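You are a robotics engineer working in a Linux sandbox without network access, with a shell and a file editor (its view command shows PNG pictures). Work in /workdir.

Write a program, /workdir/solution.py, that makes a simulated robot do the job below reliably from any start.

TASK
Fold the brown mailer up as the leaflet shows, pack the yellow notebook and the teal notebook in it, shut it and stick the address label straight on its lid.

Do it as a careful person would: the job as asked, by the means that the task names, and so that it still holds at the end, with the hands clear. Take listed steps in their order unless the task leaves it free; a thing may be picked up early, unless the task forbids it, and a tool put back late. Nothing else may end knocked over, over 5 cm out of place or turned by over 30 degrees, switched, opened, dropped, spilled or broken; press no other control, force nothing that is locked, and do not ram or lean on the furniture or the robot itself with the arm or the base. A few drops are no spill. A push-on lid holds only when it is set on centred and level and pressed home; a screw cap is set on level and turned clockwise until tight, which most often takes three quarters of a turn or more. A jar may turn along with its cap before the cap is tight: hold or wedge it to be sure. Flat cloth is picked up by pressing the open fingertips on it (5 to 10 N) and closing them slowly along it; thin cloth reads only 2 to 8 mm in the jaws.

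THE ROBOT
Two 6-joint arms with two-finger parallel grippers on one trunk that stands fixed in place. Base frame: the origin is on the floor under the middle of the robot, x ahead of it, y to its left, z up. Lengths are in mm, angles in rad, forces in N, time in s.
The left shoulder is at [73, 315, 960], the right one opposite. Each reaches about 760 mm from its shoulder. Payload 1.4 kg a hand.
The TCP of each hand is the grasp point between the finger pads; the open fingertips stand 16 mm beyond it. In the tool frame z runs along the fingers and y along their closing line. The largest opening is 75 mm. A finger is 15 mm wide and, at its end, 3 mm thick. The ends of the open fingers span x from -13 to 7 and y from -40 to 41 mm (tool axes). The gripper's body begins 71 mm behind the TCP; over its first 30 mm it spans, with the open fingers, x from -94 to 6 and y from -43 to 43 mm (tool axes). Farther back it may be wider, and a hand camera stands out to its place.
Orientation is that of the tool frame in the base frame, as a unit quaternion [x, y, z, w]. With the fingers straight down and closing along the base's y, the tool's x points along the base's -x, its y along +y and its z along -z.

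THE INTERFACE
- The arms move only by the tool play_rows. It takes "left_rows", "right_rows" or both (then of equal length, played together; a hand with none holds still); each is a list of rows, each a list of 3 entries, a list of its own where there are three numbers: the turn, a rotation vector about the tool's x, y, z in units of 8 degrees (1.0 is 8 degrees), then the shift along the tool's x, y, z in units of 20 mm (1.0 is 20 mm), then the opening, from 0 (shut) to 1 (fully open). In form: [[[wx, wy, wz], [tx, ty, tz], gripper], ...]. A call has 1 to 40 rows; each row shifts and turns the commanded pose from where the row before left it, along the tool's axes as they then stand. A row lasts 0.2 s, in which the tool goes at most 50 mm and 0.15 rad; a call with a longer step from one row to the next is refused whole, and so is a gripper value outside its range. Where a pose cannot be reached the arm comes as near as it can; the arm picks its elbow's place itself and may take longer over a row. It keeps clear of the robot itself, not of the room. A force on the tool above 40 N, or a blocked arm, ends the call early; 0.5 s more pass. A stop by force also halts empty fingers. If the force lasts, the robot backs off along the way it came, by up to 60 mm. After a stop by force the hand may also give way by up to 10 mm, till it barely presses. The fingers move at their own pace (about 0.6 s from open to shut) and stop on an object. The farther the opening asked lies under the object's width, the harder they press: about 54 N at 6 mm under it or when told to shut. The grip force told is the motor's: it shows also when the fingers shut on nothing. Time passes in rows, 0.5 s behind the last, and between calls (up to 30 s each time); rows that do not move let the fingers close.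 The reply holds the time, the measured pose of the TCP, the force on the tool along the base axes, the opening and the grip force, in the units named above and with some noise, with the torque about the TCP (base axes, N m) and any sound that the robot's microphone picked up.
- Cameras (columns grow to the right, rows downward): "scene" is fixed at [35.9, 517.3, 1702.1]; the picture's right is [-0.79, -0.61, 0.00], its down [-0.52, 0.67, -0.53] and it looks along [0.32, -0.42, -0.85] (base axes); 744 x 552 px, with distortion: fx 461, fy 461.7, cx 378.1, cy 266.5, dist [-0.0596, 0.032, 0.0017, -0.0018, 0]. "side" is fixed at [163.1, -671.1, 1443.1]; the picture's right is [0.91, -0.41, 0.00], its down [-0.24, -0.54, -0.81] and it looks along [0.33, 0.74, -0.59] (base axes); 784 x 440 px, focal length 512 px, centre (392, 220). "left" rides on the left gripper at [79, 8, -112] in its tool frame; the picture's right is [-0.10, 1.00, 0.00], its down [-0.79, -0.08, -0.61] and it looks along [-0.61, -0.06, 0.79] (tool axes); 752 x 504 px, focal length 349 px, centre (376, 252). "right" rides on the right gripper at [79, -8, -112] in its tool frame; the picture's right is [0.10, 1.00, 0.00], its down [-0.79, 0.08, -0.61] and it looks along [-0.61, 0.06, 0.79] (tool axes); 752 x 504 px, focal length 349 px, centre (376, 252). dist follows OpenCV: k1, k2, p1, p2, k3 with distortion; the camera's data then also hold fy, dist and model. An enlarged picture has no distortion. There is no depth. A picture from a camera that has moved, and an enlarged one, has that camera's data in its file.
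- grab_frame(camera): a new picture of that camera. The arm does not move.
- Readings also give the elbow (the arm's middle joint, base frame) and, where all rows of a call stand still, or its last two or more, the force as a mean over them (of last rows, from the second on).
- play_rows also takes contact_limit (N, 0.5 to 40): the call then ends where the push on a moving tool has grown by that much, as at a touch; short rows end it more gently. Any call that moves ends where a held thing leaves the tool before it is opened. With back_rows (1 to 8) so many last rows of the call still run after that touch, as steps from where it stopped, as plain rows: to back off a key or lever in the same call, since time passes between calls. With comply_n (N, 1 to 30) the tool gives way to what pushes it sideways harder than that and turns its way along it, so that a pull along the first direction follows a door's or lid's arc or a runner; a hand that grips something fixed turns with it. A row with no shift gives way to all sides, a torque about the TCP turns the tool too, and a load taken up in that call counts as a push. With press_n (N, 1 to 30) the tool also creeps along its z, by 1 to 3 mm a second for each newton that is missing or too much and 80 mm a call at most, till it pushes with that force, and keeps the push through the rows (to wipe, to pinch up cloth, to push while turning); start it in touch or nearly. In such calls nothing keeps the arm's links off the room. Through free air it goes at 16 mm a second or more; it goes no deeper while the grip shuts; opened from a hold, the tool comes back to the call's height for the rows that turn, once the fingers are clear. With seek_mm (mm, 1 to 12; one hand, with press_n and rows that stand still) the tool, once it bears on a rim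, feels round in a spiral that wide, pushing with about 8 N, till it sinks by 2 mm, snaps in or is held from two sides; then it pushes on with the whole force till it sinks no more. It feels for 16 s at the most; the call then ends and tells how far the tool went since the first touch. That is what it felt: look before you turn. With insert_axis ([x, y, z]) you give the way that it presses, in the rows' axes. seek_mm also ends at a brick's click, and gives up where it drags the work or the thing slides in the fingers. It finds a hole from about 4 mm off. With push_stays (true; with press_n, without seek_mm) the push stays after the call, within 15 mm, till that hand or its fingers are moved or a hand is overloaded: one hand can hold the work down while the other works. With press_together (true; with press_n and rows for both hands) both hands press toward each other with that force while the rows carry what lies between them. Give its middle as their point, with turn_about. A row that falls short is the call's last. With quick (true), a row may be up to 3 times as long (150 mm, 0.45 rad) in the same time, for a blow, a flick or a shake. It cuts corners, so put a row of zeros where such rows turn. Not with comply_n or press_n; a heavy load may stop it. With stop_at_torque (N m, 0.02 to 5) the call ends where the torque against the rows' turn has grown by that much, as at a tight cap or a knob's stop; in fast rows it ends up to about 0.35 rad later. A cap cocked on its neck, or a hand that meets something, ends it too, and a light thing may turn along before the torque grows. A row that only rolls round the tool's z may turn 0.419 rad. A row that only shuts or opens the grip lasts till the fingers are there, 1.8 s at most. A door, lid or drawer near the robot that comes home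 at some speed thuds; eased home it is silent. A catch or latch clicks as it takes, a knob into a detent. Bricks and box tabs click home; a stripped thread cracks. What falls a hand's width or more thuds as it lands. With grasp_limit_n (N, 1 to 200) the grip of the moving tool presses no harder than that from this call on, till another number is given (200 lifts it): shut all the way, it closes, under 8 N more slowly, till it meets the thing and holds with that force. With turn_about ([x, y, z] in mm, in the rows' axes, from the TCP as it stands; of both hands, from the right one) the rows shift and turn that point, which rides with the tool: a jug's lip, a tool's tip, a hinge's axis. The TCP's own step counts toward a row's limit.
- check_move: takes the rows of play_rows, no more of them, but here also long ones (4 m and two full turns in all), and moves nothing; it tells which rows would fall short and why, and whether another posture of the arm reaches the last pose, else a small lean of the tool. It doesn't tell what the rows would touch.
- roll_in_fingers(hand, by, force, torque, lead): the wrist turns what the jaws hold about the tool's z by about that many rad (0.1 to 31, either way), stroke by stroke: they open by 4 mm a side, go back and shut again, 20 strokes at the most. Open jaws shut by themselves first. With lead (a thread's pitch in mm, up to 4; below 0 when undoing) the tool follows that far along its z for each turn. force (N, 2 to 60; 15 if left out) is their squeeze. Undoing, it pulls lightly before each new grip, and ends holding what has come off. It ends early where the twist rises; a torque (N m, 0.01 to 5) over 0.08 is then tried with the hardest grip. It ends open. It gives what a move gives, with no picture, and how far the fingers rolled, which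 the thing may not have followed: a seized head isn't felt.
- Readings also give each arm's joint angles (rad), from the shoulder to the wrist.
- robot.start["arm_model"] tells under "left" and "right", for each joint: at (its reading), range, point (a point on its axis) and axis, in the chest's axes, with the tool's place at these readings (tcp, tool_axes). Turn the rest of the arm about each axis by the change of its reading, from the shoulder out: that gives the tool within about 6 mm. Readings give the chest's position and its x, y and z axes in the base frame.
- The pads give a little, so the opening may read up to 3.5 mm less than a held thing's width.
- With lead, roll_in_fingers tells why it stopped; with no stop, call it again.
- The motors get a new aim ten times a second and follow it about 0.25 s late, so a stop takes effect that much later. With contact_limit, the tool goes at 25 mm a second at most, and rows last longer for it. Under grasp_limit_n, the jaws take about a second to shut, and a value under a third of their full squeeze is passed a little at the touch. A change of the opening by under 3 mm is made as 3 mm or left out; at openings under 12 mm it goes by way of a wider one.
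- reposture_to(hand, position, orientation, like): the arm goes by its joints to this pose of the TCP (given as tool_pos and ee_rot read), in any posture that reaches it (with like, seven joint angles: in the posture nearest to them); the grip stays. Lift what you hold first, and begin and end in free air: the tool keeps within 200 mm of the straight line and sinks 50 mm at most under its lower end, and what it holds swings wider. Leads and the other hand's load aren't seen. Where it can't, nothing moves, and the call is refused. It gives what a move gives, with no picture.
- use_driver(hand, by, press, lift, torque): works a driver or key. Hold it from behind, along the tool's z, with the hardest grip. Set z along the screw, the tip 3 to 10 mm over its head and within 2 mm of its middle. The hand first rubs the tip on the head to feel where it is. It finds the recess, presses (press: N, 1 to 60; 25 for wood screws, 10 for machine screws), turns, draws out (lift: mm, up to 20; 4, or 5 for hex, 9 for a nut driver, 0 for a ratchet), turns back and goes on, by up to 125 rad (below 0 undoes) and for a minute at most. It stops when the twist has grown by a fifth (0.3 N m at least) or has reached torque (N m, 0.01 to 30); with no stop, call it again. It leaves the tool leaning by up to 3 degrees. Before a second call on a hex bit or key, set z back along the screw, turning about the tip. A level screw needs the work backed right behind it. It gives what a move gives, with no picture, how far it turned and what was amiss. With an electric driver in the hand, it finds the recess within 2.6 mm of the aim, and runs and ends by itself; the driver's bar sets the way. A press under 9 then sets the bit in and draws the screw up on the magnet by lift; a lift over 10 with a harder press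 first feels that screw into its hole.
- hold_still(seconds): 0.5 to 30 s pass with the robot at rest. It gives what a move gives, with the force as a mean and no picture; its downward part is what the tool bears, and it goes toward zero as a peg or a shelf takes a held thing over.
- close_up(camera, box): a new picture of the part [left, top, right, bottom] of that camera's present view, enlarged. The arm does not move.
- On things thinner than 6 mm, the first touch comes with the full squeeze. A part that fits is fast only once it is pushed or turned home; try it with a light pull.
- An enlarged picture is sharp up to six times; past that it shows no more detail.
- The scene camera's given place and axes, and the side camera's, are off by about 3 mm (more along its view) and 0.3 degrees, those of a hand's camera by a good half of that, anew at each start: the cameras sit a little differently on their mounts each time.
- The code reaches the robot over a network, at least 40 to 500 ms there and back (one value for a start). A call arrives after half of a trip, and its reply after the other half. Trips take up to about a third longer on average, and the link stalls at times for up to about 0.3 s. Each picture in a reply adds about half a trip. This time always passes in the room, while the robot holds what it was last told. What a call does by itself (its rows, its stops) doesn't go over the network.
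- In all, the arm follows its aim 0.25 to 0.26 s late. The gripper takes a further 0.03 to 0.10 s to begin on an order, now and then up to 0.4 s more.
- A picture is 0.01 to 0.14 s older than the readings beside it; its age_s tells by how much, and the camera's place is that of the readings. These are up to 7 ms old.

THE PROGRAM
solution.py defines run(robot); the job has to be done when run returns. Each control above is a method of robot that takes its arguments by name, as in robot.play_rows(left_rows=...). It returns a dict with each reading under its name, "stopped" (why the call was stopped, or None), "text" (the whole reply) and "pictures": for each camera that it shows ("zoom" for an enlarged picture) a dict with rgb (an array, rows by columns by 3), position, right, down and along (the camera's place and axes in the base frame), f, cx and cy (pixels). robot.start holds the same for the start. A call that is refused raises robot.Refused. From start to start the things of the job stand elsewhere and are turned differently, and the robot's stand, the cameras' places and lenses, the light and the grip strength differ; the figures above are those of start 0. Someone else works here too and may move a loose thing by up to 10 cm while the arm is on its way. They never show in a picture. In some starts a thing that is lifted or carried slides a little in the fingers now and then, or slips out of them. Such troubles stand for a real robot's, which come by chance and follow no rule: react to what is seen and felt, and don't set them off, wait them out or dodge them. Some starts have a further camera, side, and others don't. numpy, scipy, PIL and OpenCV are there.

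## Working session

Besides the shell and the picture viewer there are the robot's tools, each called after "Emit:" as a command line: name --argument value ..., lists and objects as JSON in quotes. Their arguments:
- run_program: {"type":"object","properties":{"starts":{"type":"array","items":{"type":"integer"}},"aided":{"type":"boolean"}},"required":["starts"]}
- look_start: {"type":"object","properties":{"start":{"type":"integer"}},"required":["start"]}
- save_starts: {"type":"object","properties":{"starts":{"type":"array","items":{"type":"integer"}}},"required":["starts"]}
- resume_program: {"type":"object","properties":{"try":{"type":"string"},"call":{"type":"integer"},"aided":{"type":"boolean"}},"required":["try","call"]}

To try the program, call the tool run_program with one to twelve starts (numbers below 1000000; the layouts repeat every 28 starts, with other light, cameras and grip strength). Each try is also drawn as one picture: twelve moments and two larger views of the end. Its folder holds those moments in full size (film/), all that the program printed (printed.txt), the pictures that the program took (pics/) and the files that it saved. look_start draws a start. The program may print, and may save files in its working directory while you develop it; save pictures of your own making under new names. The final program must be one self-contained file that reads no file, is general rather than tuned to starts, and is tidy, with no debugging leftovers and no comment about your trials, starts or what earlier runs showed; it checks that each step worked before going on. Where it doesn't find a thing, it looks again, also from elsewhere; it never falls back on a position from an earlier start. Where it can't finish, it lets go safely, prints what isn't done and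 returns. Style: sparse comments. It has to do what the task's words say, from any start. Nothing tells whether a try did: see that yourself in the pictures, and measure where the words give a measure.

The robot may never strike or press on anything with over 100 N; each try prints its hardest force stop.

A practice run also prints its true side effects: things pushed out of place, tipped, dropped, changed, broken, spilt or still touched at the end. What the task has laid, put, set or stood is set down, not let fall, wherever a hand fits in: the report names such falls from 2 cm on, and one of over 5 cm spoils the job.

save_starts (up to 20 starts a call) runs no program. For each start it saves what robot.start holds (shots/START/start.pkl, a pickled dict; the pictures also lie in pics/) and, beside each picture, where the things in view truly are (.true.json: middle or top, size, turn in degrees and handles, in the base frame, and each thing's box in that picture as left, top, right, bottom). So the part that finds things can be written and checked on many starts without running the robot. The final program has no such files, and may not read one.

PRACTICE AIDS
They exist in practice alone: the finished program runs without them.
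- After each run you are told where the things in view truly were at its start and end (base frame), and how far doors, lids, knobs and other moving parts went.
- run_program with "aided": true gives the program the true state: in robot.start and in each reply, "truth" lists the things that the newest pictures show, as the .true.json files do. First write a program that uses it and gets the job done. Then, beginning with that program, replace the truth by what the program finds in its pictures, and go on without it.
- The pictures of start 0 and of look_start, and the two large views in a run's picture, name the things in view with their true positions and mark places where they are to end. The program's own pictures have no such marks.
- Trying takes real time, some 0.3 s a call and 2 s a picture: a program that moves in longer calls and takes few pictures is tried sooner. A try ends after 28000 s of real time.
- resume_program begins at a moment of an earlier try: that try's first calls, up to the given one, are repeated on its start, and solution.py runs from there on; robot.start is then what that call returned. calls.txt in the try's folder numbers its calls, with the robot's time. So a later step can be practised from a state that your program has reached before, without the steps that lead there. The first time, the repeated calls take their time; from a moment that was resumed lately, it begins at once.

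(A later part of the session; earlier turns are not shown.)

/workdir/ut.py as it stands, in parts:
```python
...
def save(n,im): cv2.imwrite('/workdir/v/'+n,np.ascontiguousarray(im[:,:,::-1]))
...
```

```bash
cd /workdir; sed -n 150,420p bench.py
```

```text
    def stock(self, without=None):
        books = [(BOOK, self.holder @ pose(None, SLOTS[c])) for c in self.waiting if c != without]
        self.rig.things['holder'] = [(HOLDER, self.holder)] + books

    def find_feeder(self, views=()):
        self.feeder = self.find('label', FEEDER_MARKS, self.feeder, views)
        self.rig.things['feeder'] = [(part, self.feeder) for part in FEEDER]

    def update(self):
        coming = {name: middle for name, (_, middle, _) in self.loose.items()}
        later = card_solids(self.B, {**self.angles, **coming}) if coming else []
        self.rig.things['mailer'] = card_solids(self.B, self.angles) + later

    def closed(self):
        """A lid whose tuck flap isn't behind the front wall springs up farther than this."""
        return bool(self.angles['lid'] > 66) and len(self.locked) == 2

    def expect(self, **outcomes):
        """Notes the lowest, likeliest and highest angle at which creases will rest after the coming move."""
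        self.loose.update(outcomes)
        self.update()

    def tracker(self, views, B, shift, ranges):
        fast = [name + tag for tag in self.locked for name in ('fear', 'bear', 'outer', 'top', 'inner')]
        covered = [name for name in fast if 'ear' in name] + ['wingL', 'wingR', 'tuck'] * self.closed()
        sigma = [0.3 if name in fast + covered else np.ptp(ranges[name]) / 2 if name in ranges else 3 for name in NAMES[1:]]
        return Tracker(views, Tracker.pack(B, self.angles), np.r_[shift, shift, shift / 2, sigma], covered)

    def track(self, views, shift, ranges):
        """The best fit to some views, with its quality; a poor one is tried again from a rough search."""
        fits = []
        for widened, (turn, enough) in enumerate(((0, 0.72), (44, 0.55), (44, 0.5), (180, 0))):
            B = self.B
            if turn:
                B = locate(views, mailer_marks(self.angles), np.degrees(yaw_of(B)) + np.arange(-turn, turn + 1, 4), B[:2, 3], 140)[1]
            if widened == 2:
                ranges = {name: (-30, 130) for name in NAMES[1:] if name[-1] not in self.locked or 'wing' in name}
            tracker = self.tracker(views, B, shift, ranges)
            fits.append((tracker.search(ranges) - 0.04 * widened, tracker))
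            if max(quality for quality, _ in fits) > enough:
                break
        return max(fits, key=lambda fit: fit[0])

    def look(self, hands=HANDS, shift=6.0):
        """Measures the mailer; each picture is taken from where it tells the most."""
        eyes, ranges = self.eyes, {name: (low, high) for name, (low, _, high) in self.loose.items()}
        self.angles.update({name: middle for name, (_, middle, _) in self.loose.items()})
        tracker, views = self.tracker([], self.B, shift, ranges), []
        middle = corners(card_solids(self.B, self.angles)).mean(0)
        wanted = [0, 1, 2] + [NAMES.index(name) + 2 for name in ranges]
        weights = np.where(np.isin(np.arange(len(self.FINE)), wanted), 1, 0.3)
        worth = lambda view: -0.5 * np.log(tracker.foresee(view)[1] + self.FINE ** 2) @ weights
        for attempt in range(5):
            views = views[-2:] + [eyes.peek(hands, middle, worth, views)]
            if not attempt:
                count, camera = max([(0, '')] + [(tracker.foresee(eyes.preview(c))[0], c) for c in eyes.offsets])
                views += [eyes.shoot(camera, middle, 280)] if count > 50 else []
            quality, fit = self.track(views, shift, ranges)
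            sure = np.all(np.diag(fit.spread)[wanted] < 6 * self.FINE[wanted] ** 2) and len(views) > 1
            self.looked(quality, fit, views, sure)  #DEV
            if quality > (0.6 if attempt < 3 else 0.45) and (sure or attempt):
                self.B, angles = fit.unpack(fit.state)
                self.angles.update(angles)
                self.angles.update(SHUT if self.closed() else {})
                self.loose = {}
                return self.update()
            tracker = fit if quality > 0.6 else tracker
        raise Stuck('the mailer is not in sight')

    def approach(self, hand, T, opening):
        """Goes to a pose near the mailer, and makes sure that it has not been moved meanwhile."""
        self.rig.travel(hand, T, opening, rest=2)
        if self.wary and not self.loose:
            self.wary, tracker = False, self.tracker([self.eyes.shoot(hand)], self.B, 2.0, {})
            tracker.fit((5, 4, 3))
            self.glanced(tracker)  #DEV
            if tracker.found.sum() < 0.4 * (tracker.sought.sum() - 30):
                raise Stuck('the mailer has been moved')

    def put(self, hand, T, opening, push):
        self.approach(hand, up(30) @ T, opening)
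        above, touching = (up(4) @ T, opening, 0 * Z), (T, opening, -1.5 * Z)
        self.rig.go(hand, above, above, touching, touching, touching, (T, opening, push), step=10)

    def lift(self, hand, height=60):
        T = self.rig[hand].true()
        self.rig.go(hand, (T, None, 0 * Z), up(height) @ T, step=15)

    def frame(self, side):
        return self.B @ np.diag([side, 1., 1, 1])

    def settle(self, *options, shun=()):
        """Slides the mailer until the hands have room. Each option is (y, yaw, stations): the place liked best, and
        the (hands, station) that must be possible for the mailer as it stands. Returns the number of the one reached."""
        rig, x, before, known = self.rig, max(400, self.rig.rim + 72), inv(self.B), {}
        routes = Routes(self.angles, [rig.things['holder'], rig.things['feeder'], *shun], rig.rim, self.depth, rig.wall - 15, x)

        def dislike(k, places):
            return 2 * routes.toll(places) + np.abs(apart(places, [x, *options[k][:2]])) @ [1 / 3, 1 / 8, 1 / 1.5]

        def cramp(k, place):
            if (k, *place) not in known:
                D = placed(place) @ before
                rooms = [max(rig.clearance(h, (D @ T, opening, D[:3, :3] @ push), NOBODY, [], 16) for h in hands) for hands, (T, opening, push) in options[k][2]]
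                known[(k, *place)] = sum((16 - room) ** 2 / 4 for room in rooms)
            return known[(k, *place)]

        dislikes = np.array([[dislike(k, row) for row in routes.grid] for k in range(len(options))])
        inertia, self.settled = 10 * (self.settled == options[0][:2]), options[0][:2]
        for moves in range(14):
            here = Tracker.pack(self.B, self.angles)[:3]
            stay, option = min((dislike(k, here) + cramp(k, here), k) for k in range(len(options)))
            routes.spread(here)
            costs, best, goal = dislikes + 0.04 * routes.costs, stay - 10 - (3 * moves or inertia), None
            for i in np.argsort(costs, axis=None)[:400]:
                k, *cell = np.unravel_index(i, costs.shape)
                if costs.flat[i] >= best:
                    break
                cost = costs.flat[i] + cramp(k, routes.grid[tuple(cell)])
                if cost < best:
                    best, goal = cost, tuple(cell)
            print('settle', here, round(stay), '->', goal and routes.grid[goal], round(best), len(known))  #DEV
            if goal is None or moves > 11 and stay < best + 40:
                return option
            way = routes.way_to(goal) or [placed(routes.grid[goal])]
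            self.carry(way) if self.angles['front'] > 70 and self.angles['lid'] < 30 else self.drag(way[:6][-1])
        raise Stuck('the mailer does not get to where the hands have room')

    def drag(self, goal):
        """Slides the mailer toward a pose with two fingertips on it. It follows only in part, and turns only while it slides, so they go farther and in loops."""
        rig, options, force, start = self.rig, [], 10, self.B
        turn, shares = wrap(yaw_of(goal) - yaw_of(start)), np.linspace(0, 1, 6)
        height = 49.5 if self.closed() else 1.5

        def way(T, s):
            A = start @ T
            return pose(rot(2.2 * turn * s * Z) @ A[:3, :3], (A + 1.3 * (blend(start, goal, s) @ T - A))[:3, 3])

        for hand in HANDS:
            for x, y, camera in np.ndindex(3, 6 if self.angles['back'] < 3 else 2, 12):
                T = standing(tool(0, 0, 30 * camera), [40 * x - 40, 40 * y - 20, height], 1.0)
                slack = np.minimum.accumulate([min(rig[hand].slack(way(T, s)), (way(T, s)[0, 3] - rig.rim - 45) / 100) for s in shares])
                n = int(np.sum(slack >= 0.1))
                if n > 1:
                    options.append((n + 2 * min(slack[n - 1], 0.4) - np.hypot(40 * x - 40, 40 * y - 60) / 400, n, hand, T))
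        upright = self.angles['back'] > 45 > self.angles['lid']
        walls = lambda s: card_solids(blend(start, goal, s), self.angles, ['floor']) if upright else []
        for _, n, hand, T in sorted(options, key=lambda option: -option[0]):
            if all(rig.clearance(hand, (way(T, s), 1, -force * Z), NOBODY, walls(s)) > 6 for s in shares[:n]):
                break
        else:
            raise Stuck('no hand reaches the mailer')
        rig.park(other(hand))
        self.put(hand, way(T, 0), 1, -force * Z)
        end = shares[n - 1]
        loops = np.ceil(max(500 * abs(turn) * end - np.linalg.norm((way(T, end) - way(T, 0))[:3, 3]) - 8, 0) / 130)
        poses = [pose(None, rot(2 * np.pi * loops * s * Z)[0] * min(22, 90 * loops * min(s, 1 - s))) @ way(T, s * end) for s in np.linspace(0, 1, int(10 * loops) + n)]
        rig.go(hand, *[(B, 1, force * (0.42 * unit((B - A)[:3, 3]) - Z)) for A, B in zip(poses, poses[1:])], step=16, rest=2)
        self.note(f'dragged {loops} to {Tracker.pack(blend(start, goal, end), self.angles)[:3]}', hand)  #DEV
        self.B = blend(start, goal, 0.85 * end)
        self.update()
        self.lift(hand, 35)
        self.look([hand], 15)

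    def carry(self, way):
        """Takes the mailer by its front wall and slides it along as much of a way as one grip allows."""
        rig, angle = self.rig, self.angles['front']
        way = [self.B] + [way[i] for i in np.unique(np.round(np.linspace(-1, len(way) - 1, 6)[1:]).clip(0).astype(int))]
        best, spread = [0, 0, 0, 0 if self.locked else 12], [55, 25, 50, 6 if self.locked else 10]

        def grip(x, slant, camera, lean):
            R = rot(X * np.radians(angle - 90 + lean)) @ tool(0, slant, 180 * (camera > 0))
            return FRONT @ at(R, x * X + 24 * radial(angle + lean)[0])

        for n in range(len(way), 1, -1):
            moments = [(B, rise, card_solids(B, self.angles, ['front'])) for B, rise in [(way[n - 1], 38), (way[0], 38)] + [(B, 0) for B in way[:n]]]
            make = lambda *x: [((up(rise) @ B @ grip(*x), 0.3, 0 * Z), card) for B, rise, card in moments]
            with contextlib.suppress(Stuck):
                hand, found = rig.either(make, best, spread)
                break
        else:
            raise Stuck('no hand reaches the front wall')
        T = grip(*found)
        self.approach(hand, up(38) @ self.B @ T, 0.5)
        rig.go(hand, self.B @ T)
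        rig.jaws(hand, 0, grasp_limit_n=20)
        self.note('gripped', hand)  #DEV
        rig.go(hand, *[B @ T for B in way[1:n]], step=18, rest=2)
        self.B = way[n - 1]
        self.update()
        rig.jaws(hand, 0.5, grasp_limit_n=200)
        rig.go(hand, up(38) @ self.B @ T)
        self.look([hand])
```

```bash
cd /workdir; cat > /tmp/mont2.py <<'E'
import sys
from PIL import Image, ImageDraw
out=sys.argv[1]; cols=int(sys.argv[2]); fs=sys.argv[3:]
w,h=640,430
rows=-(-len(fs)//cols)
M=Image.new('RGB',(w*cols,h*rows))
for i,f in enumerate(fs):
    im=Image.open(f).convert('RGB'); im.thumbnail((w,h)); ImageDraw.Draw(im).text((5,5),f[5:],fill=(255,0,0))
    M.paste(im,(w*(i%cols),h*(i//cols)))
M.save(out)
E
P=runs/078_start368896/pics
python /tmp/mont2.py /tmp/a.png 3 $P/216_left.png $P/221_right.png $P/245_left.png $P/250_right.png $P/257_right.png $P/267_left.png $P/269_right.png $P/273_left.png $P/285_right.png
ls runs/078_start724945/pics/*.png | xargs -n1 basename | tail -45 | tr '\n' ' '
python /tmp/mont2.py /tmp/b.png 3 runs/078_start481880/pics/553_right.png runs/078_start224274/pics/563_right.png runs/078_start941411/pics/$(ls runs/078_start941411/pics | grep png | tail -2 | head -1) runs/078_start724945/film/08* runs/078_start724945/film/09* runs/078_start724945/film/10*
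```

```text
322_right.png 323_zoom.png 324_left.png 327_right.png 339_left.png 340_zoom.png 369_left.png 370_zoom.png 372_left.png 374_left.png 389_left.png 392_right.png 393_zoom.png 396_left.png 398_left.png 413_left.png 416_right.png 417_zoom.png 419_right.png 430_left.png 431_zoom.png 444_left.png 445_zoom.png 447_left.png 458_right.png 459_zoom.png 473_right.png 474_zoom.png 477_left.png 491_right.png 492_zoom.png 494_right.png 514_right.png 515_zoom.png 517_right.png 519_right.png 521_right.png 528_left.png 530_left.png 546_right.png 547_zoom.png 550_left.png 555_left.png 558_right.png 559_zoom.png 
```

View /tmp/a.png

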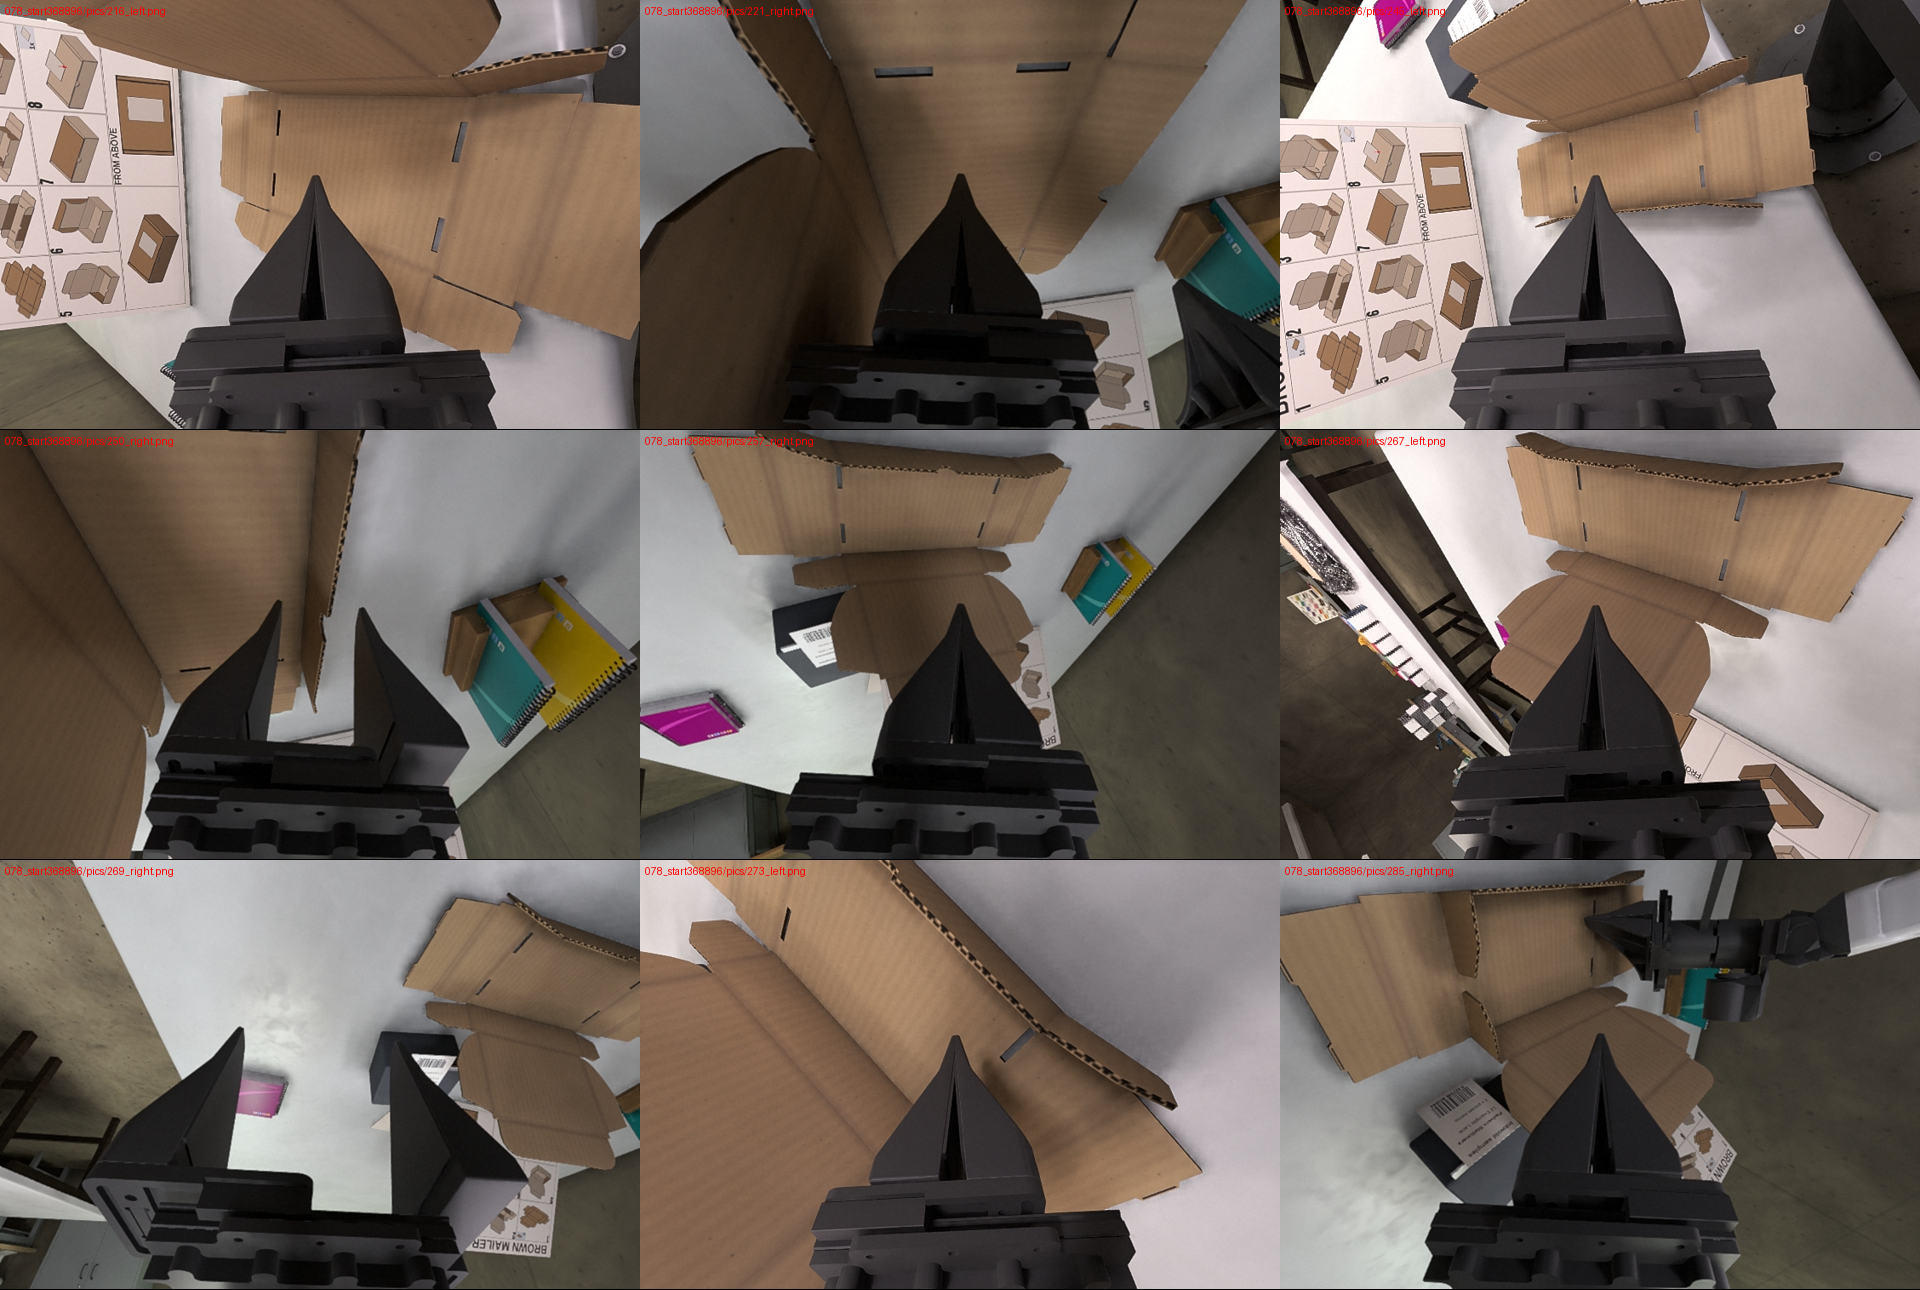

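View /tmp/b.png

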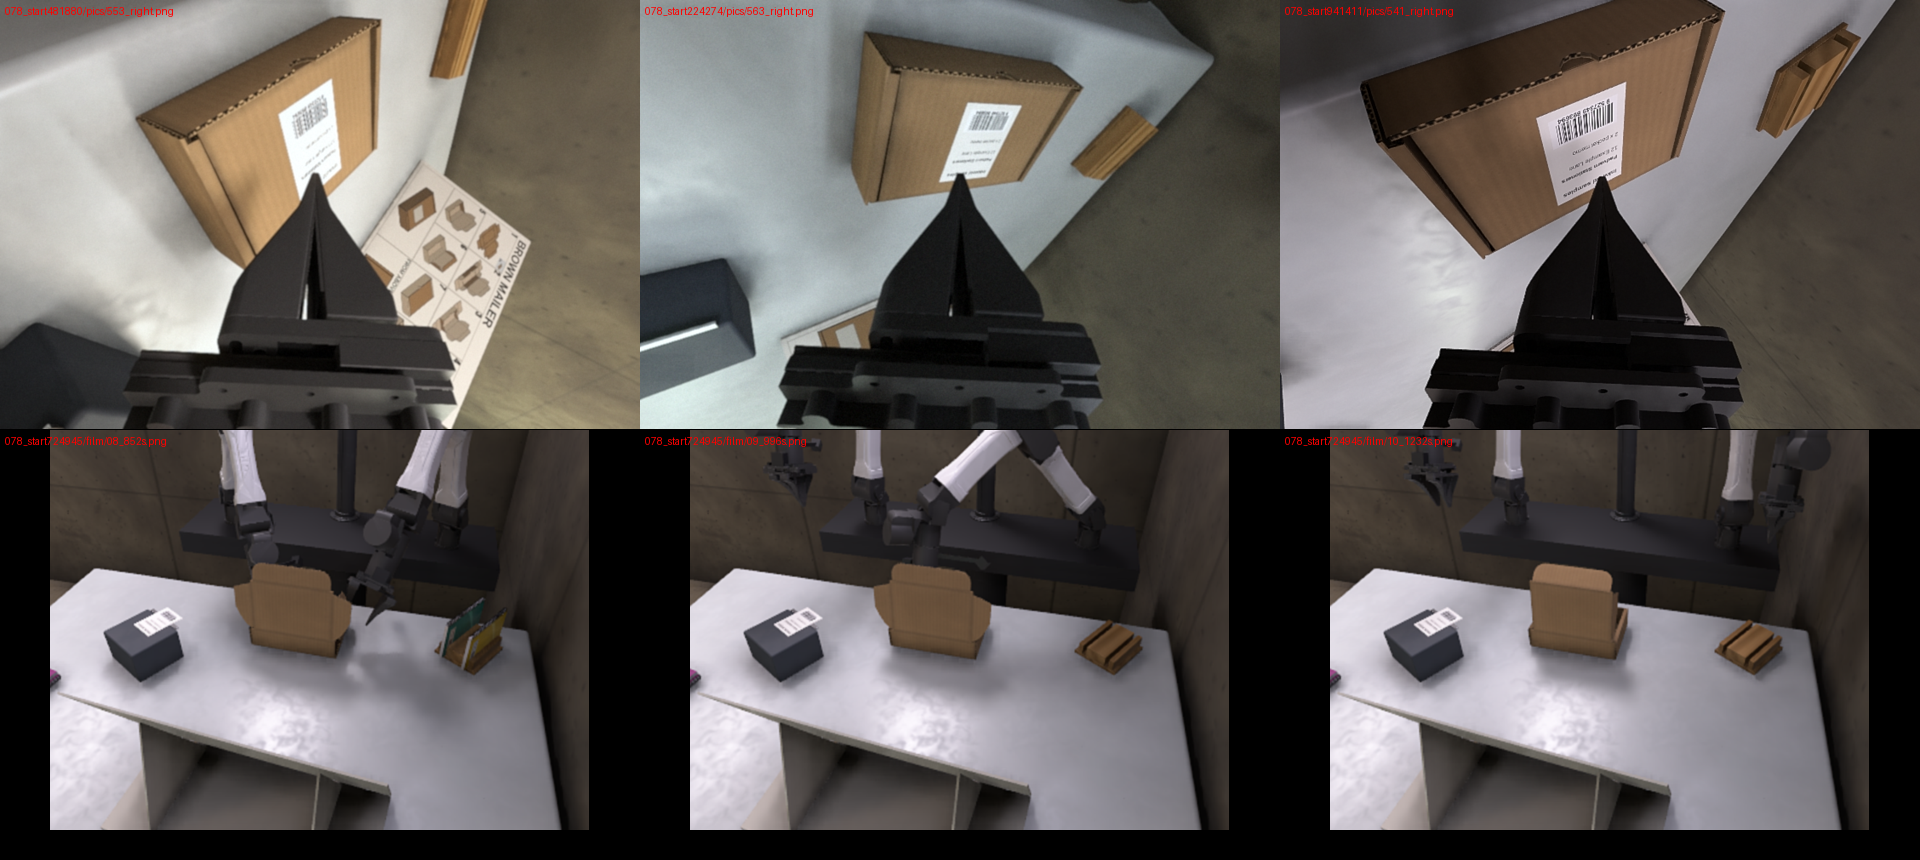

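```bash
cd /workdir; P=runs/078_start368896/pics
python /tmp/mont2.py /tmp/a.png 3 $P/258_zoom.png $P/268_zoom.png $P/269_right.png $P/285_right.png $P/286_zoom.png $P/294_right.png $P/295_zoom.png runs/078_start368896/film/06* runs/078_start368896/film/07*
Q=runs/078_start724945/pics
python /tmp/mont2.py /tmp/b.png 3 $Q/416_right.png $Q/430_left.png $Q/444_left.png
sed -n 1,400p fold.py
```

```text
def bearing(angle, inward, forward):
    along, square = radial(angle)
    return forward * square - inward * along


def pusher(angle, length, depth, lean, camera=0, x=0.0, slant=0.0, width=0.0):
    """The leading finger behind a flap that is folded about the x axis, reaching in under its edge by depth."""
    along, square = radial(angle)
    gape = np.radians(max(0, 83 - lean - angle))
    p = x * X + (length - depth * np.cos(gape)) * along - (1.5 + depth * np.sin(gape)) * square
    R = rot(-X * np.radians(lean)) @ tool(180, slant, camera)
    T = at(R, p, [0, -(2.5 + width / 2) * np.sign(R[1, 1]), 16])
    return up(max(0, -1.5 - lowest([(FINGERS[s][0], T) for s in (1, -1)]))) @ T


def against(name, P, T):
    """T moved square to a panel at P until the shut fingers touch its outer face."""
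    points = apply(inv(P) @ T, np.vstack([TIP] + [f.points for s in (1, -1) for f in FINGERS[s][:2]]))
    near = CARD[name].distance(points * [1, 1, 0]) < 0
    return pose(None, P[:3, 2] * (-1.5 - points[near | (np.arange(len(points)) == 0), 2].max())) @ T


class Folder(Bench):
    """Folds the walls. Moves are laid out for side 1; for side -1 they are mirrored."""
    # Where the holding hand presses: x, y, bearing of its lean, lean, bearing of its camera; their leeway; its push.
    HOLDS = {'back': ([10, -32, 100, 46, 10], [30, 5, 25, 10, 30], [0, 2.5, -16]),
             'front': ([50, 10, 200, 22, 0], [35, 20, 90, 20, 80], [0, -4.5, -24]),
             'side': ([-50, -20, 35, 25, 305], [20, 20, 50, 12, 45], [2.5, 0, -18]),
             'lid': ([-42, -10, 55, 34, 290], [15, 15, 35, 14, 45], [1.1, 0.6, -13])}
    # The jaws' tilt on a double wall, their push down and their squeeze, from gentle to hard.
    TILTS = ((0, 0, 25), (0, -3, 25), (6, 0, 25), (12, 5, 25), (12, 12, 25), (17, 3, 25), (20, 10, 25), (20, 10, 200), (26, 12, 200))
    # Two strokes that roll a wall over: angle, push forward, push toward the crease, and how much nearer to it the finger bears.
    STROKES = (((90, 2, 1, 4), (105, 6.5, 0.7, 4), (120, 8.3, 1.5, 4), (132, 8.3, 2.6, 4)),
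               ((105, 2, -1.5, 0), (115, 4.2, 0.5, 0), (135, 5.5, 2.3, 0), (150, 6, 2.3, 0)))
    # The hand at an ear: bearing of its lean, lean, bearing of its camera, and its share of the ear's turn.
    EARS = {'bear': [135, 28, 212, 0.1], 'fear': [130, 22, 208, 0.3]}

    def press(self, side, kind, spot=None):
        x, y, *turn = self.HOLDS[kind][0] if spot is None else spot
        return station(self.frame(side), standing(tool(*turn), [x, y, 15.5 if kind == 'lid' else 1.5]), 0, np.array(self.HOLDS[kind][2]))

    def hold(self, hand, way, best, spread, mates):
        """Presses shut fingers down at way(numbers), clear of the other arm's coming postures and of the card that goes with each."""
        now = self.rig.bodies(other(hand))
        make = lambda *x: [(way(x), *mate) for mate in mates] + [((up(30) @ way(x)[0], 0, 0 * Z), now, [])]
        self.put(hand, *way(self.rig.choose(hand, make, best, spread)))

    def hold_down(self, hand, side, kind, mates):
        self.hold(hand, lambda spot: self.press(side, kind, spot), *self.HOLDS[kind][:2], mates)

    def card(self, *skip, **angles):
        """The card to keep clear of; the upright lid may be pushed back a little."""
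        return card_solids(self.B, {**self.angles, 'back': min(self.angles['back'], 78), **angles}, skip)

    def seen_from(self, side):
        swap = str.maketrans('LR', 'RL') if side < 0 else {}
        return {name.translate(swap): angle for name, angle in self.angles.items()}

    def edge(self, frame, panel, point):
        """Angle and distance of a point of a panel, seen from the crease of a frame."""
        p = apply(inv(frame) @ panel_poses(self.B, self.angles)[panel], point)
        return np.degrees(np.arctan2(p[2], p[1])), np.hypot(*p[1:])

    def touch(self, side, name, point, R, force=0, rise=0, **angles):
        """The station at which shut fingers push on the outer face of a panel."""
        P = panel_poses(np.eye(4), {**self.seen_from(side), **angles})[name]
        T = against(name, P, at(R, apply(P, [*point, -1.5])))
        return station(self.frame(side), up(rise) @ T, 0, force * P[:3, 2])

    def sweep(self, hand, frame, way, angle, end, force, most, step=16):
        """Pushes a flap round its crease, harder as the finger lags; way(angle, force) is the station there."""
        arm = self.rig[hand]
        for _ in range(int((end - angle) / step) + 5):
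            target = min(angle + step, end)
            self.rig.go(hand, way(target, force), step=8)
            goal, tip = (apply(inv(frame) @ T, TIP) for T in (arm.goal, arm.bent()))
            lag = np.degrees(wrap(np.arctan2(goal[2], goal[1]) - np.arctan2(tip[2], tip[1])))
            self.note(f'sweep {target:.0f} lag {lag:.0f} rho {np.hypot(*tip[1:]):.0f}/{np.hypot(*goal[1:]):.0f} R {force:.1f}')  #DEV
            if abs(lag) > 40 or np.hypot(*tip[1:]) < 17:
                raise Stuck('the finger has slipped along the flap')
            angle, force = target - lag, np.clip(force + 0.002 * lag * np.hypot(*goal[1:]), 0, most)
            if target == end and lag < 3:
                break

    def pry_way(self, side):
        """Stations at which the pad of an open finger bears on the cut edge of the tuck flap."""
        def way(angle, force=0, inward=0, away=0 * Z):
            along, square = radial(angle)
            T = at(rot(-X * np.radians(8)) @ tool(180, 0, 0), 20 * X + 212.5 * along - 1.5 * square + away, TIP - 37.5 * Y)
            return station(self.frame(side) @ BACK, T, 1, bearing(angle, inward, force))
        return way

    def pry(self, hand, side):
        """Lifts the flat lid by friction: a little, so that the pad can get below its edge, then far enough to leave a set."""
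        rig, way = self.rig, self.pry_way(side)
        rig.travel(hand, way(0, 0, 0, [0, 8, 25])[0], 1)
        self.expect(back=(-3, 6, 20), lid=(-4, 3, 15))
        rig[hand].tip = TIP - 37.5 * side * Y
        for top in (10, 36):
            rig.go(hand, way(0, 0, 0, [0, 8, 4]), way(0, -5, 0, [0, 8, 0]), step=7, rest=1)
            rig.go(hand, way(0, -4, 3, [0, 8, 0]), *[way(0, -4, 7.5)] * 2, way(0, -4, 6.5), way(0, 0, 6.5), step=5, rest=1)
            arc = np.linspace(0, top, int(top / 6) + 1)[1:]
            rig.go(hand, *[way(angle, 1.3 * min(1, angle / 15), np.interp(angle, [16, 28], [6.5, 3.5])) for angle in arc], step=10, rest=8)
            self.note('pried', hand)  #DEV
            rig.go(hand, way(0.4 * top, 0, 2), way(0.4 * top), way(0.4 * top, 0, 0, [0, 12, 0]), step=14)
        rig.go(hand, way(0.4 * top, 0, 0, [0, 12, 30]), step=14)
        rig[hand].tip = TIP

    def pinch_way(self, frame, length, camera, x, slant):
        """Stations with one open finger standing behind a crease and the other at the cut edge of its flap."""
        def way(tilt, width=66, force=22, inward=0):
            R = rot(X * np.radians(tilt)) @ tool(180, slant, camera)
            T = at(R, [x, length - 66.5, 1.5], TIP - width / 2 * Y * np.sign(R[1, 1]))
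            return station(frame, T, width / 75, -inward * Y - force * Z)
        return way

    def pinch(self, hands, frame, length, camera, force, best, spread, card, **outcomes):
        """Squeezes a flat flap's edge against the standing finger and tips it up; best is the x, slant and tilt liked best."""
        rig = self.rig
        make = lambda x, slant, top: [(self.pinch_way(frame, length, camera, x, slant)(tilt), card) for tilt in (top, 0)]
        hand, (x, slant, top) = rig.either(make, best, spread, hands)
        way, squeeze = self.pinch_way(frame, length, camera, x, slant), (length + 3) / 75
        start = way(-3, 75)[0]
        standing_side = -Y * np.sign(start[:3, 1] @ frame[:3, 1])
        self.approach(hand, up(25) @ start, 1)
        self.expect(**outcomes)
        rig[hand].tip = TIP + 22 * standing_side
        rig.go(hand, (up(4) @ start, 1, 0 * Z), way(-3, 75, 22, 4), step=10)
        rig.jaws(hand, squeeze, grasp_limit_n=force)
        rig[hand].tip = TIP + 45 * standing_side
        T, _, push = way(top, 66, 21, 4)
        rig.go(hand, (T, squeeze, push), turn=0.065)
        self.note(f"pinched {rig.reply[hand + '_grasp_force']}", hand)  #DEV
        rig.go(hand, way(top, 75, 0), up(18) @ way(top, 75)[0], up(50) @ start, grasp_limit_n=200)
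        rig[hand].tip = TIP

    def back_way(self, side, length=212.5, first=10):
        def way(angle, force, inward=0, away=0 * Z):
            T = pusher(angle, length, np.interp(angle, [60, 85, 110, 114], [first, 40, 82, 170]), np.interp(angle, [0, 30, 90], [10, 20, 35]), 0, 20)
            return station(self.frame(side) @ BACK, pose(None, away) @ T, 0, bearing(angle, inward, force))
        return way

    def front_way(self, side, depth=10):
        def way(angle, force, away=0 * Z):
            T = pusher(angle, 48, np.interp(angle, [60, 90], [depth, 10]), np.interp(angle, [20, 140], [18, 30]), 180, 40, -10)
            inward = 0 if np.any(away) else np.interp(angle, [25, 60], [5, 0])
            return station(self.frame(side) @ FRONT, pose(None, away) @ T, 0, bearing(angle, inward, force))
        return way

    def lay_crosswise(self):
        """Lays the mailer with its lid toward one arm and its front toward the other; returns the side that this makes."""
        options = []
        for side in (1, -1):
            near, far, back, front = [HANDS[side < 0]], [HANDS[side > 0]], self.back_way(side), self.front_way(side)
            stations = [(far, self.pry_way(side)(0)), (far, back(10, 0, 0, [0, 18, 0])), (far, back(50, 2)),
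                        (far, back(105, 2)), (far, back(155, 10)), (near, self.press(side, 'back')),
                        (near, front(20, 0, [0, 12, 0])), (near, front(150, 7)), (far, self.press(side, 'front')),
                        (HANDS, self.pinch_way(self.frame(side) @ FRONT, 48, 180, -40, 0)(28))]
            options.append((105 * side, 90 + 80 * side, stations))
        return (1, -1)[self.settle(*options)]

    def lift_front(self):
        side = self.lay_crosswise()
        card = self.card('floor', 'front', 'outerL', 'outerR', 'fearL', 'fearR') if self.angles['back'] > 30 else []
        self.pinch(HANDS, self.frame(side) @ FRONT, 48, 180, 19, [-50, 0, 28], [28, 0, 4], card, front=(-3, 20, 45))

    def fold_back(self):
        """Sweeps the lid up and over, and holds the back wall bent past upright, since it springs back."""
        rig, side = self.rig, self.lay_crosswise()
        hand, way = HANDS[side > 0], self.back_way(side)
        rig.park(other(hand))
        rig.travel(hand, way(self.angles['back'], 0, 0, [0, 20, 110])[0], 1)
        mates = [(rig.bodies(hand, way(angle, force)), self.card('floor', back=min(angle, 143))) for angle, force in ((155, 10), (110, 2))]
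        self.hold_down(other(hand), side, 'back', mates)
        for attempt in range(5):
            frame = self.frame(side) @ BACK
            start, length = self.edge(frame, 'tuck', [0, 275, 0])
            if start > 3:
                break
            if attempt == 4:
                raise Stuck('the lid does not come up')
            self.pry(hand, side)
            self.look([hand])
        way = self.back_way(side, length, np.clip(length * np.sin(np.radians(start)) - 3, 4, 18))
        rig.travel(hand, way(start, 0, 0, [0, 18, 30])[0], 0)
        self.expect(back=(0, 86, 100), lid=(-8, 5, 70), bearL=(-45, -10, 10), bearR=(-45, -10, 10))
        rig.go(hand, way(start, 0, 0, [0, 18, 0]), way(start, 0), step=10)
        self.note('under', hand, other(hand))  #DEV
        self.sweep(hand, frame, way, start, 110, 1.3, 2.4, step=21)
        rig.go(hand, *[way(angle, force, 0.5 * force) for angle, force in ((111, 1.7), (112, 2.2), (113, 3), (114, 4.6))], step=10, rest=1)
        self.note('slid', hand)  #DEV
        self.sweep(hand, frame, way, 114, 155, 5, 12, step=14)
        rig.wait(10)
        self.note('over', hand, other(hand))  #DEV
        rig.go(hand, way(130, 3), *[way(angle, 0) for angle in (118, 105, 90)], way(90, 0, 0, [0, 30, 60]), step=16)
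        self.lift(other(hand))

    def fold_front(self):
        if self.angles['front'] < 10:
            return self.lift_front()
        rig, side = self.rig, self.lay_crosswise()
        hand, start = HANDS[side < 0], self.angles['front']
        way = self.front_way(side, np.clip(48 * np.sin(np.radians(start)) - 3, 4, 12))
        rig.park(other(hand))
        rig.travel(hand, way(start, 0, [0, 40, 70])[0], 0)
        mates = [(rig.bodies(hand, way(angle, 7)), self.card('floor', 'outerL', 'outerR', front=angle)) for angle in (150, 20, 50, 90, 130)]
        self.hold_down(other(hand), side, 'front', mates + [(rig.bodies(hand, way(start, 0, [0, 12, 20])), [])])
        rig.travel(hand, way(start, 0, [0, 12, 20])[0], 0)
        self.expect(front=(0, 86, 100), fearL=(-45, -10, 10), fearR=(-45, -10, 10))
        rig.go(hand, way(start, 0, [0, 12, 0]), way(start, 0), step=5)
        self.note('touch', hand, other(hand))  #DEV
        self.sweep(hand, self.frame(side) @ FRONT, way, start, 155, 5, 12)
        rig.wait(8)
        self.note('over', hand, other(hand))  #DEV
        rig.go(hand, way(130, 3), way(105, 0), way(82, 0), way(82, 0, [0, 15, 40]), step=15)
        self.lift(other(hand))

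    def ear_way(self, side, name, toward, lean, camera, turn):
        sign = 1 if name == 'bear' else -1
        return lambda angle, *push: self.touch(side, name + 'R', (135, 86 * sign), tool(toward, lean, camera - sign * turn * angle), *push, **{name + 'R': angle})

    def flap_way(self, side, first=10):
        def way(angle, force, away=0 * Z):
            width = np.interp(angle, [50, 90], [0, 52])
            lean, slant = np.interp(angle, [10, 40, 90, 160], [14, 20, 20, 0]), np.interp(angle, [10, 70], [12, 33])
            T = pusher(angle, 101, np.interp(angle, [50, 90], [first, 29]), lean, 0, np.interp(angle, [10, 80], [30, 4]), slant, width)
            inward = 0 if np.any(away) else np.interp(angle, [20, 45], [3, 0])
            return station(self.frame(side) @ SIDE, pose(None, away) @ T, width / 75, bearing(angle, inward, force))
        return way

    def roll_way(self, side, angle, force, inward=0, deeper=0):
        T = pusher(angle, 53, np.interp(angle, [90, 150, 180], [30, 32, 16]) + deeper, np.interp(angle, [90, 160], [20, 0]), 0, 4, 33, 52)
        return station(self.frame(side) @ SIDE @ up(48), T, 52 / 75, bearing(angle, inward, force))

    def wipe_way(self, side, height, force=0, inner=None, tilt=0.0):
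        inner, outer = inner or np.interp(height, [30, 52], [-26, -35]), np.interp(height, [36, 45], [3, 15]) + 0.6 * tilt
        T = at(rot(X * np.radians(tilt)) @ tool(180, 33, 0), [4, (inner + outer) / 2, height])
        return station(self.frame(side) @ SIDE, T, (outer - inner) / 75, -force * Z - np.interp(height, [25, 45], [0, 1]) * Y)

    def roll_stations(self, side):
        return [self.roll_way(side, 185, 5), self.wipe_way(side, 12, 5), self.roll_way(side, 120, 5), self.wipe_way(side, 12, 3, -9, 15)]

    def lay_for_side(self, side):
        hand = HANDS[side > 0]
        stations = [self.flap_way(side)(10, 0, [0, 15, 0]), *self.roll_stations(side)[:2]]
        stations += [self.ear_way(side, name, *best)(angle, 1.5) for name, best in self.EARS.items() for angle in (-20, 148)]
        stations = [([hand], s) for s in stations] + [([other(hand)], self.press(side, 'side'))]
        if not self.side_lifted(side):
            stations += [([hand], self.pinch_way(self.frame(side) @ TOP, 53, 0, 35, 10)(tilt)) for tilt in (0, 34)]
        self.settle((15 * side, -90, stations))

    def side_slope(self, side):
        return self.edge(self.frame(side) @ SIDE, 'inner' + 'LR'[side > 0], [199.2 * side, 0, 0])[0]

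    def side_lifted(self, side):
        return self.side_slope(side) > 3

    def lift_side(self, side):
        tag = 'LR'[side > 0]
        self.lay_for_side(side)
        card = self.card('floor', *[name + tag for name in ('outer', 'top', 'inner')], back=self.angles['back'] - 4 * (not self.locked))
        outcomes = {name + tag: (-3, 7, 22) for name in ('top', 'inner')}
        self.pinch([HANDS[side > 0]], self.frame(side) @ TOP, 53, 0, 15, [35, 14, 32], [18, 16, 3], card, **outcomes)

    def fold_side(self, side):
        """Turns a side's ears in, raises its wall and rolls it over them, while the other hand holds the floor."""
        if not self.side_lifted(side):
            return self.lift_side(side)
        rig, hand, tag = self.rig, HANDS[side > 0], 'LR'[side > 0]
        self.lay_for_side(side)
        rig.clear()
        mate, ears = rig.bodies(other(hand), self.press(side, 'side')), {}
        for name, best in self.EARS.items():
            card = self.card(name + tag, 'floor', back=self.angles['back'])
            make = lambda *x: [(self.ear_way(side, name, *x)(angle, 1.5), mate, card) for angle in (148, self.angles[name + tag] - 20, 40, 100)]
            if self.angles['outer' + tag] < 30:
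                ears[name] = rig.choose(hand, make, best, [25, 9, 16, 0.2])
        stations = self.roll_stations(side) + [self.ear_way(side, name, *x)(angle, 1.5) for name, x in ears.items() for angle in (148, 90)]
        card = self.card('floor', back=self.angles['back'])
        card += [] if self.locked else self.card('floor', back=92, lid=self.angles['lid'] + 8)
        self.hold_down(other(hand), side, 'side', [(rig.bodies(hand, s), card) for s in stations])
        for attempt in range(5):
            low = [name for name in ears if self.angles[name + tag] < 75]
            if low and attempt > 2:
                raise Stuck('an ear does not stay in')
            for name in low:
                self.fold_ear(hand, name + tag, self.ear_way(side, name, *ears[name]))
            if not low:
                if self.locked or not ears or min(self.angles['front'], self.angles['back']) > 83.5 - attempt:
                    break
                self.straighten(side)
            self.look([hand])
        curled = self.angles['outer' + tag] > 30 and self.angles['top' + tag] + self.angles['inner' + tag] > 60
        self.raise_curled_side(side) if curled else self.raise_side(side)
        self.lock_side(side)
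        self.lift(other(hand), 70)

    def fold_ear(self, hand, name, way):
        rig, behind = self.rig, self.angles[name] - 20
        rig.travel(hand, way(behind, 0, 45)[0], 0)
        wall = PANELS[name][0]
        self.expect(**{name: (-30, 85, 115), wall: tuple(self.angles[wall] + np.array([-12, -3, 5]))})
        rig.go(hand, way(behind), *[way(angle, 1.1) for angle in np.linspace(behind + 20, 145, 10)], step=9, rest=1)
        rig.wait(5)
        self.note('ear', hand)  #DEV
        rig.go(hand, way(125, 0.5), way(100, 0), way(100, 0, 55), step=15)

    def straighten(self, side):
        """Pushes the long walls upright, so that their ears don't stand in the way of the side wall."""
        rig, hand, now = self.rig, HANDS[side > 0], dict(self.angles)
        mate, lid = rig.bodies(other(hand)), (dict(back=now['back'] - 5), dict(back=92, lid=now['lid'] + 8))
        for wall, name, point, best, (before, after), force in (
                ('front', 'front', (62, -99), [90, 20, 240], (dict(front=now['front'] - 16), dict(front=91)), 3.5),
                ('back', 'tuck', (55, 262), [90, 20, 240], lid, 0.8), ('back', 'wingR', (112, 200), [160, 45, 220], lid, 1)):
            way = lambda R, *push, **angles: self.touch(side, name, point, R, *push, **angles)
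            card = lambda angles: card_solids(self.B, {**now, **angles}, [name.replace('R', 'LR'[side > 0])])
            moments = [(0, 30, before), (force, 0, after), (0, 0, before)]
            make = lambda *x: [(way(tool(*x), *push, **angles), mate, card(angles)) for *push, angles in moments]
            mark, x = rig.fit(hand, make, best, [70, 20, 80]) if now[wall] < 86 else (-np.inf, None)
            if mark == -np.inf:
                continue
            R = tool(*x)
            rig.travel(hand, way(R, 0, 30, **before)[0], 0)
            self.expect(**{wall: (now[wall] - 5, 87, 95)})
            rig.go(hand, way(R, **before), way(R, force, **after), step=7, rest=4)
            self.note('straight', hand)  #DEV
            rig.go(hand, way(R, **before), way(R, 0, 30, **before), step=10)
            now[wall] = 87

    def raise_side(self, side):
        """Sweeps the side flap up and rolls it over. Only a push near the upper creases bends the first of them too."""
        rig, hand = self.rig, HANDS[side > 0]
        start = self.side_slope(side)
        way = self.flap_way(side, np.clip(101 * np.sin(np.radians(start)) - 1, 6, 15))
        rig.travel(hand, *way(start, 0, [0, 15, 30])[:2])
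        self.expect_rolled(side)
        low, entering = way(start, 0, [0, 12, 0])[0], way(start, 0)
        rig.go(hand, (low, 0, 0 * Z), (low, 0, -2 * Z), (entering[0], 0, 1.4 * entering[2] - 1.5 * Z), step=10, rest=1)
        self.note('under', hand, other(hand))  #DEV
        self.sweep(hand, self.frame(side) @ SIDE, way, start, 90, 1.8, 4.5, step=20)
        for stroke in self.STROKES:
            rig.go(hand, *[self.roll_way(side, *moment) for moment in stroke], step=7, rest=2)
            self.note('broken', hand)  #DEV
        rig.go(hand, self.roll_way(side, 170, 4, -1), self.roll_way(side, 180, 3, -1), step=7, rest=1)
        self.note('rolled', hand)  #DEV
        rig.go(hand, *[self.wipe_way(side, height, 3) for height in (52, 44, 34, 22, 12)], self.wipe_way(side, 12, 1), step=6, rest=1)

    def raise_curled_side(self, side):
        """For a wall that has sprung open again: the outer finger pushes it upright while the other passes over it."""
        rig, hand = self.rig, HANDS[side > 0]

        def way(out, high, force=0, width=75, lean=30):
            R = rot(-X * np.radians(lean)) @ tool(180, 33, 0)
            return station(self.frame(side) @ SIDE, at(R, [4, out, high], TIP + width / 2 * Y * np.sign(R[1, 1])), width / 75, -force * Y)

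        rig.travel(hand, *way(62, 75)[:2])
        self.expect_rolled(side)
        rig.go(hand, way(62, 36), way(35, 36, 1), way(2, 36, 5), step=8, rest=2)
        self.note('upright', hand)  #DEV
        rig.go(hand, way(2, 38, 5, 46, 28), way(2, 36, 3, 36, 10), step=4, turn=0.05)
        self.note('covered', hand)  #DEV
        rig.go(hand, *[self.wipe_way(side, height, 3) for height in (30, 22, 12)], self.wipe_way(side, 12, 1), step=6, rest=1)

    def expect_rolled(self, side):
        self.expect(**{name + 'LR'[side > 0]: angles for name, angles in dict(outer=(0, 89, 95), top=(0, 80, 100), inner=(0, 95, 115)).items()})

    def lock_side(self, side):
        """Pinches the double wall and tilts the jaws, which draws the inner wall down until its tabs click."""
        rig, hand, tag, clicks = self.rig, HANDS[side > 0], 'LR'[side > 0], self.rig.clicks
        self.note('wiped', hand)  #DEV
        if (rig[hand].true() - rig[hand].goal)[2, 3] > 20:
            rig.go(hand, self.wipe_way(side, 60))
            raise Stuck('the inner wall does not go down')
        rig.jaws(hand, 0, grasp_limit_n=25)
        for tilt, force, squeeze in self.TILTS:
            rig.go(hand, (self.wipe_way(side, 12, 0, -9, tilt)[0], 0, -force * Z), rest=3, grasp_limit_n=squeeze)
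            self.note(f'tilt {tilt} {force} {squeeze}', hand)  #DEV
            if rig.clicks > clicks and tilt >= 12:
                break
        rig.go(hand, (self.wipe_way(side, 12, 0, -9)[0], 0, 0 * Z), grasp_limit_n=20)
        rig.jaws(hand, 0.5 if rig.clicks > clicks else 1, grasp_limit_n=200)
        if rig.clicks == clicks:
            rig.go(hand, (self.wipe_way(side, 12, 0, -9, -20)[0], 1), (self.wipe_way(side, 90, 0, -9, -20)[0], 1))
            raise Stuck('the tabs have not clicked')
        ridge = lambda height, force=0: station(self.frame(side) @ SIDE, standing(tool(180, 33, 0), [4, -3.4, height]), 0, -force * Z)
        rig.go(hand, ridge(62)[0], step=14)
        rig.jaws(hand, 0)
        rig.go(hand, ridge(50), ridge(49.5, 14), rest=8)
        self.note('ridge', hand)  #DEV
        rig.go(hand, ridge(50), ridge(100), step=15)
        self.locked.append(tag)
        self.loose = {}
        self.angles.update({name + tag: angle for name, angle in dict(fear=89.5, bear=89.5, outer=89.4, top=86.5, inner=92.7).items()})
        self.expect(front=(80, 89, 95), back=(80, 89, 95))
```

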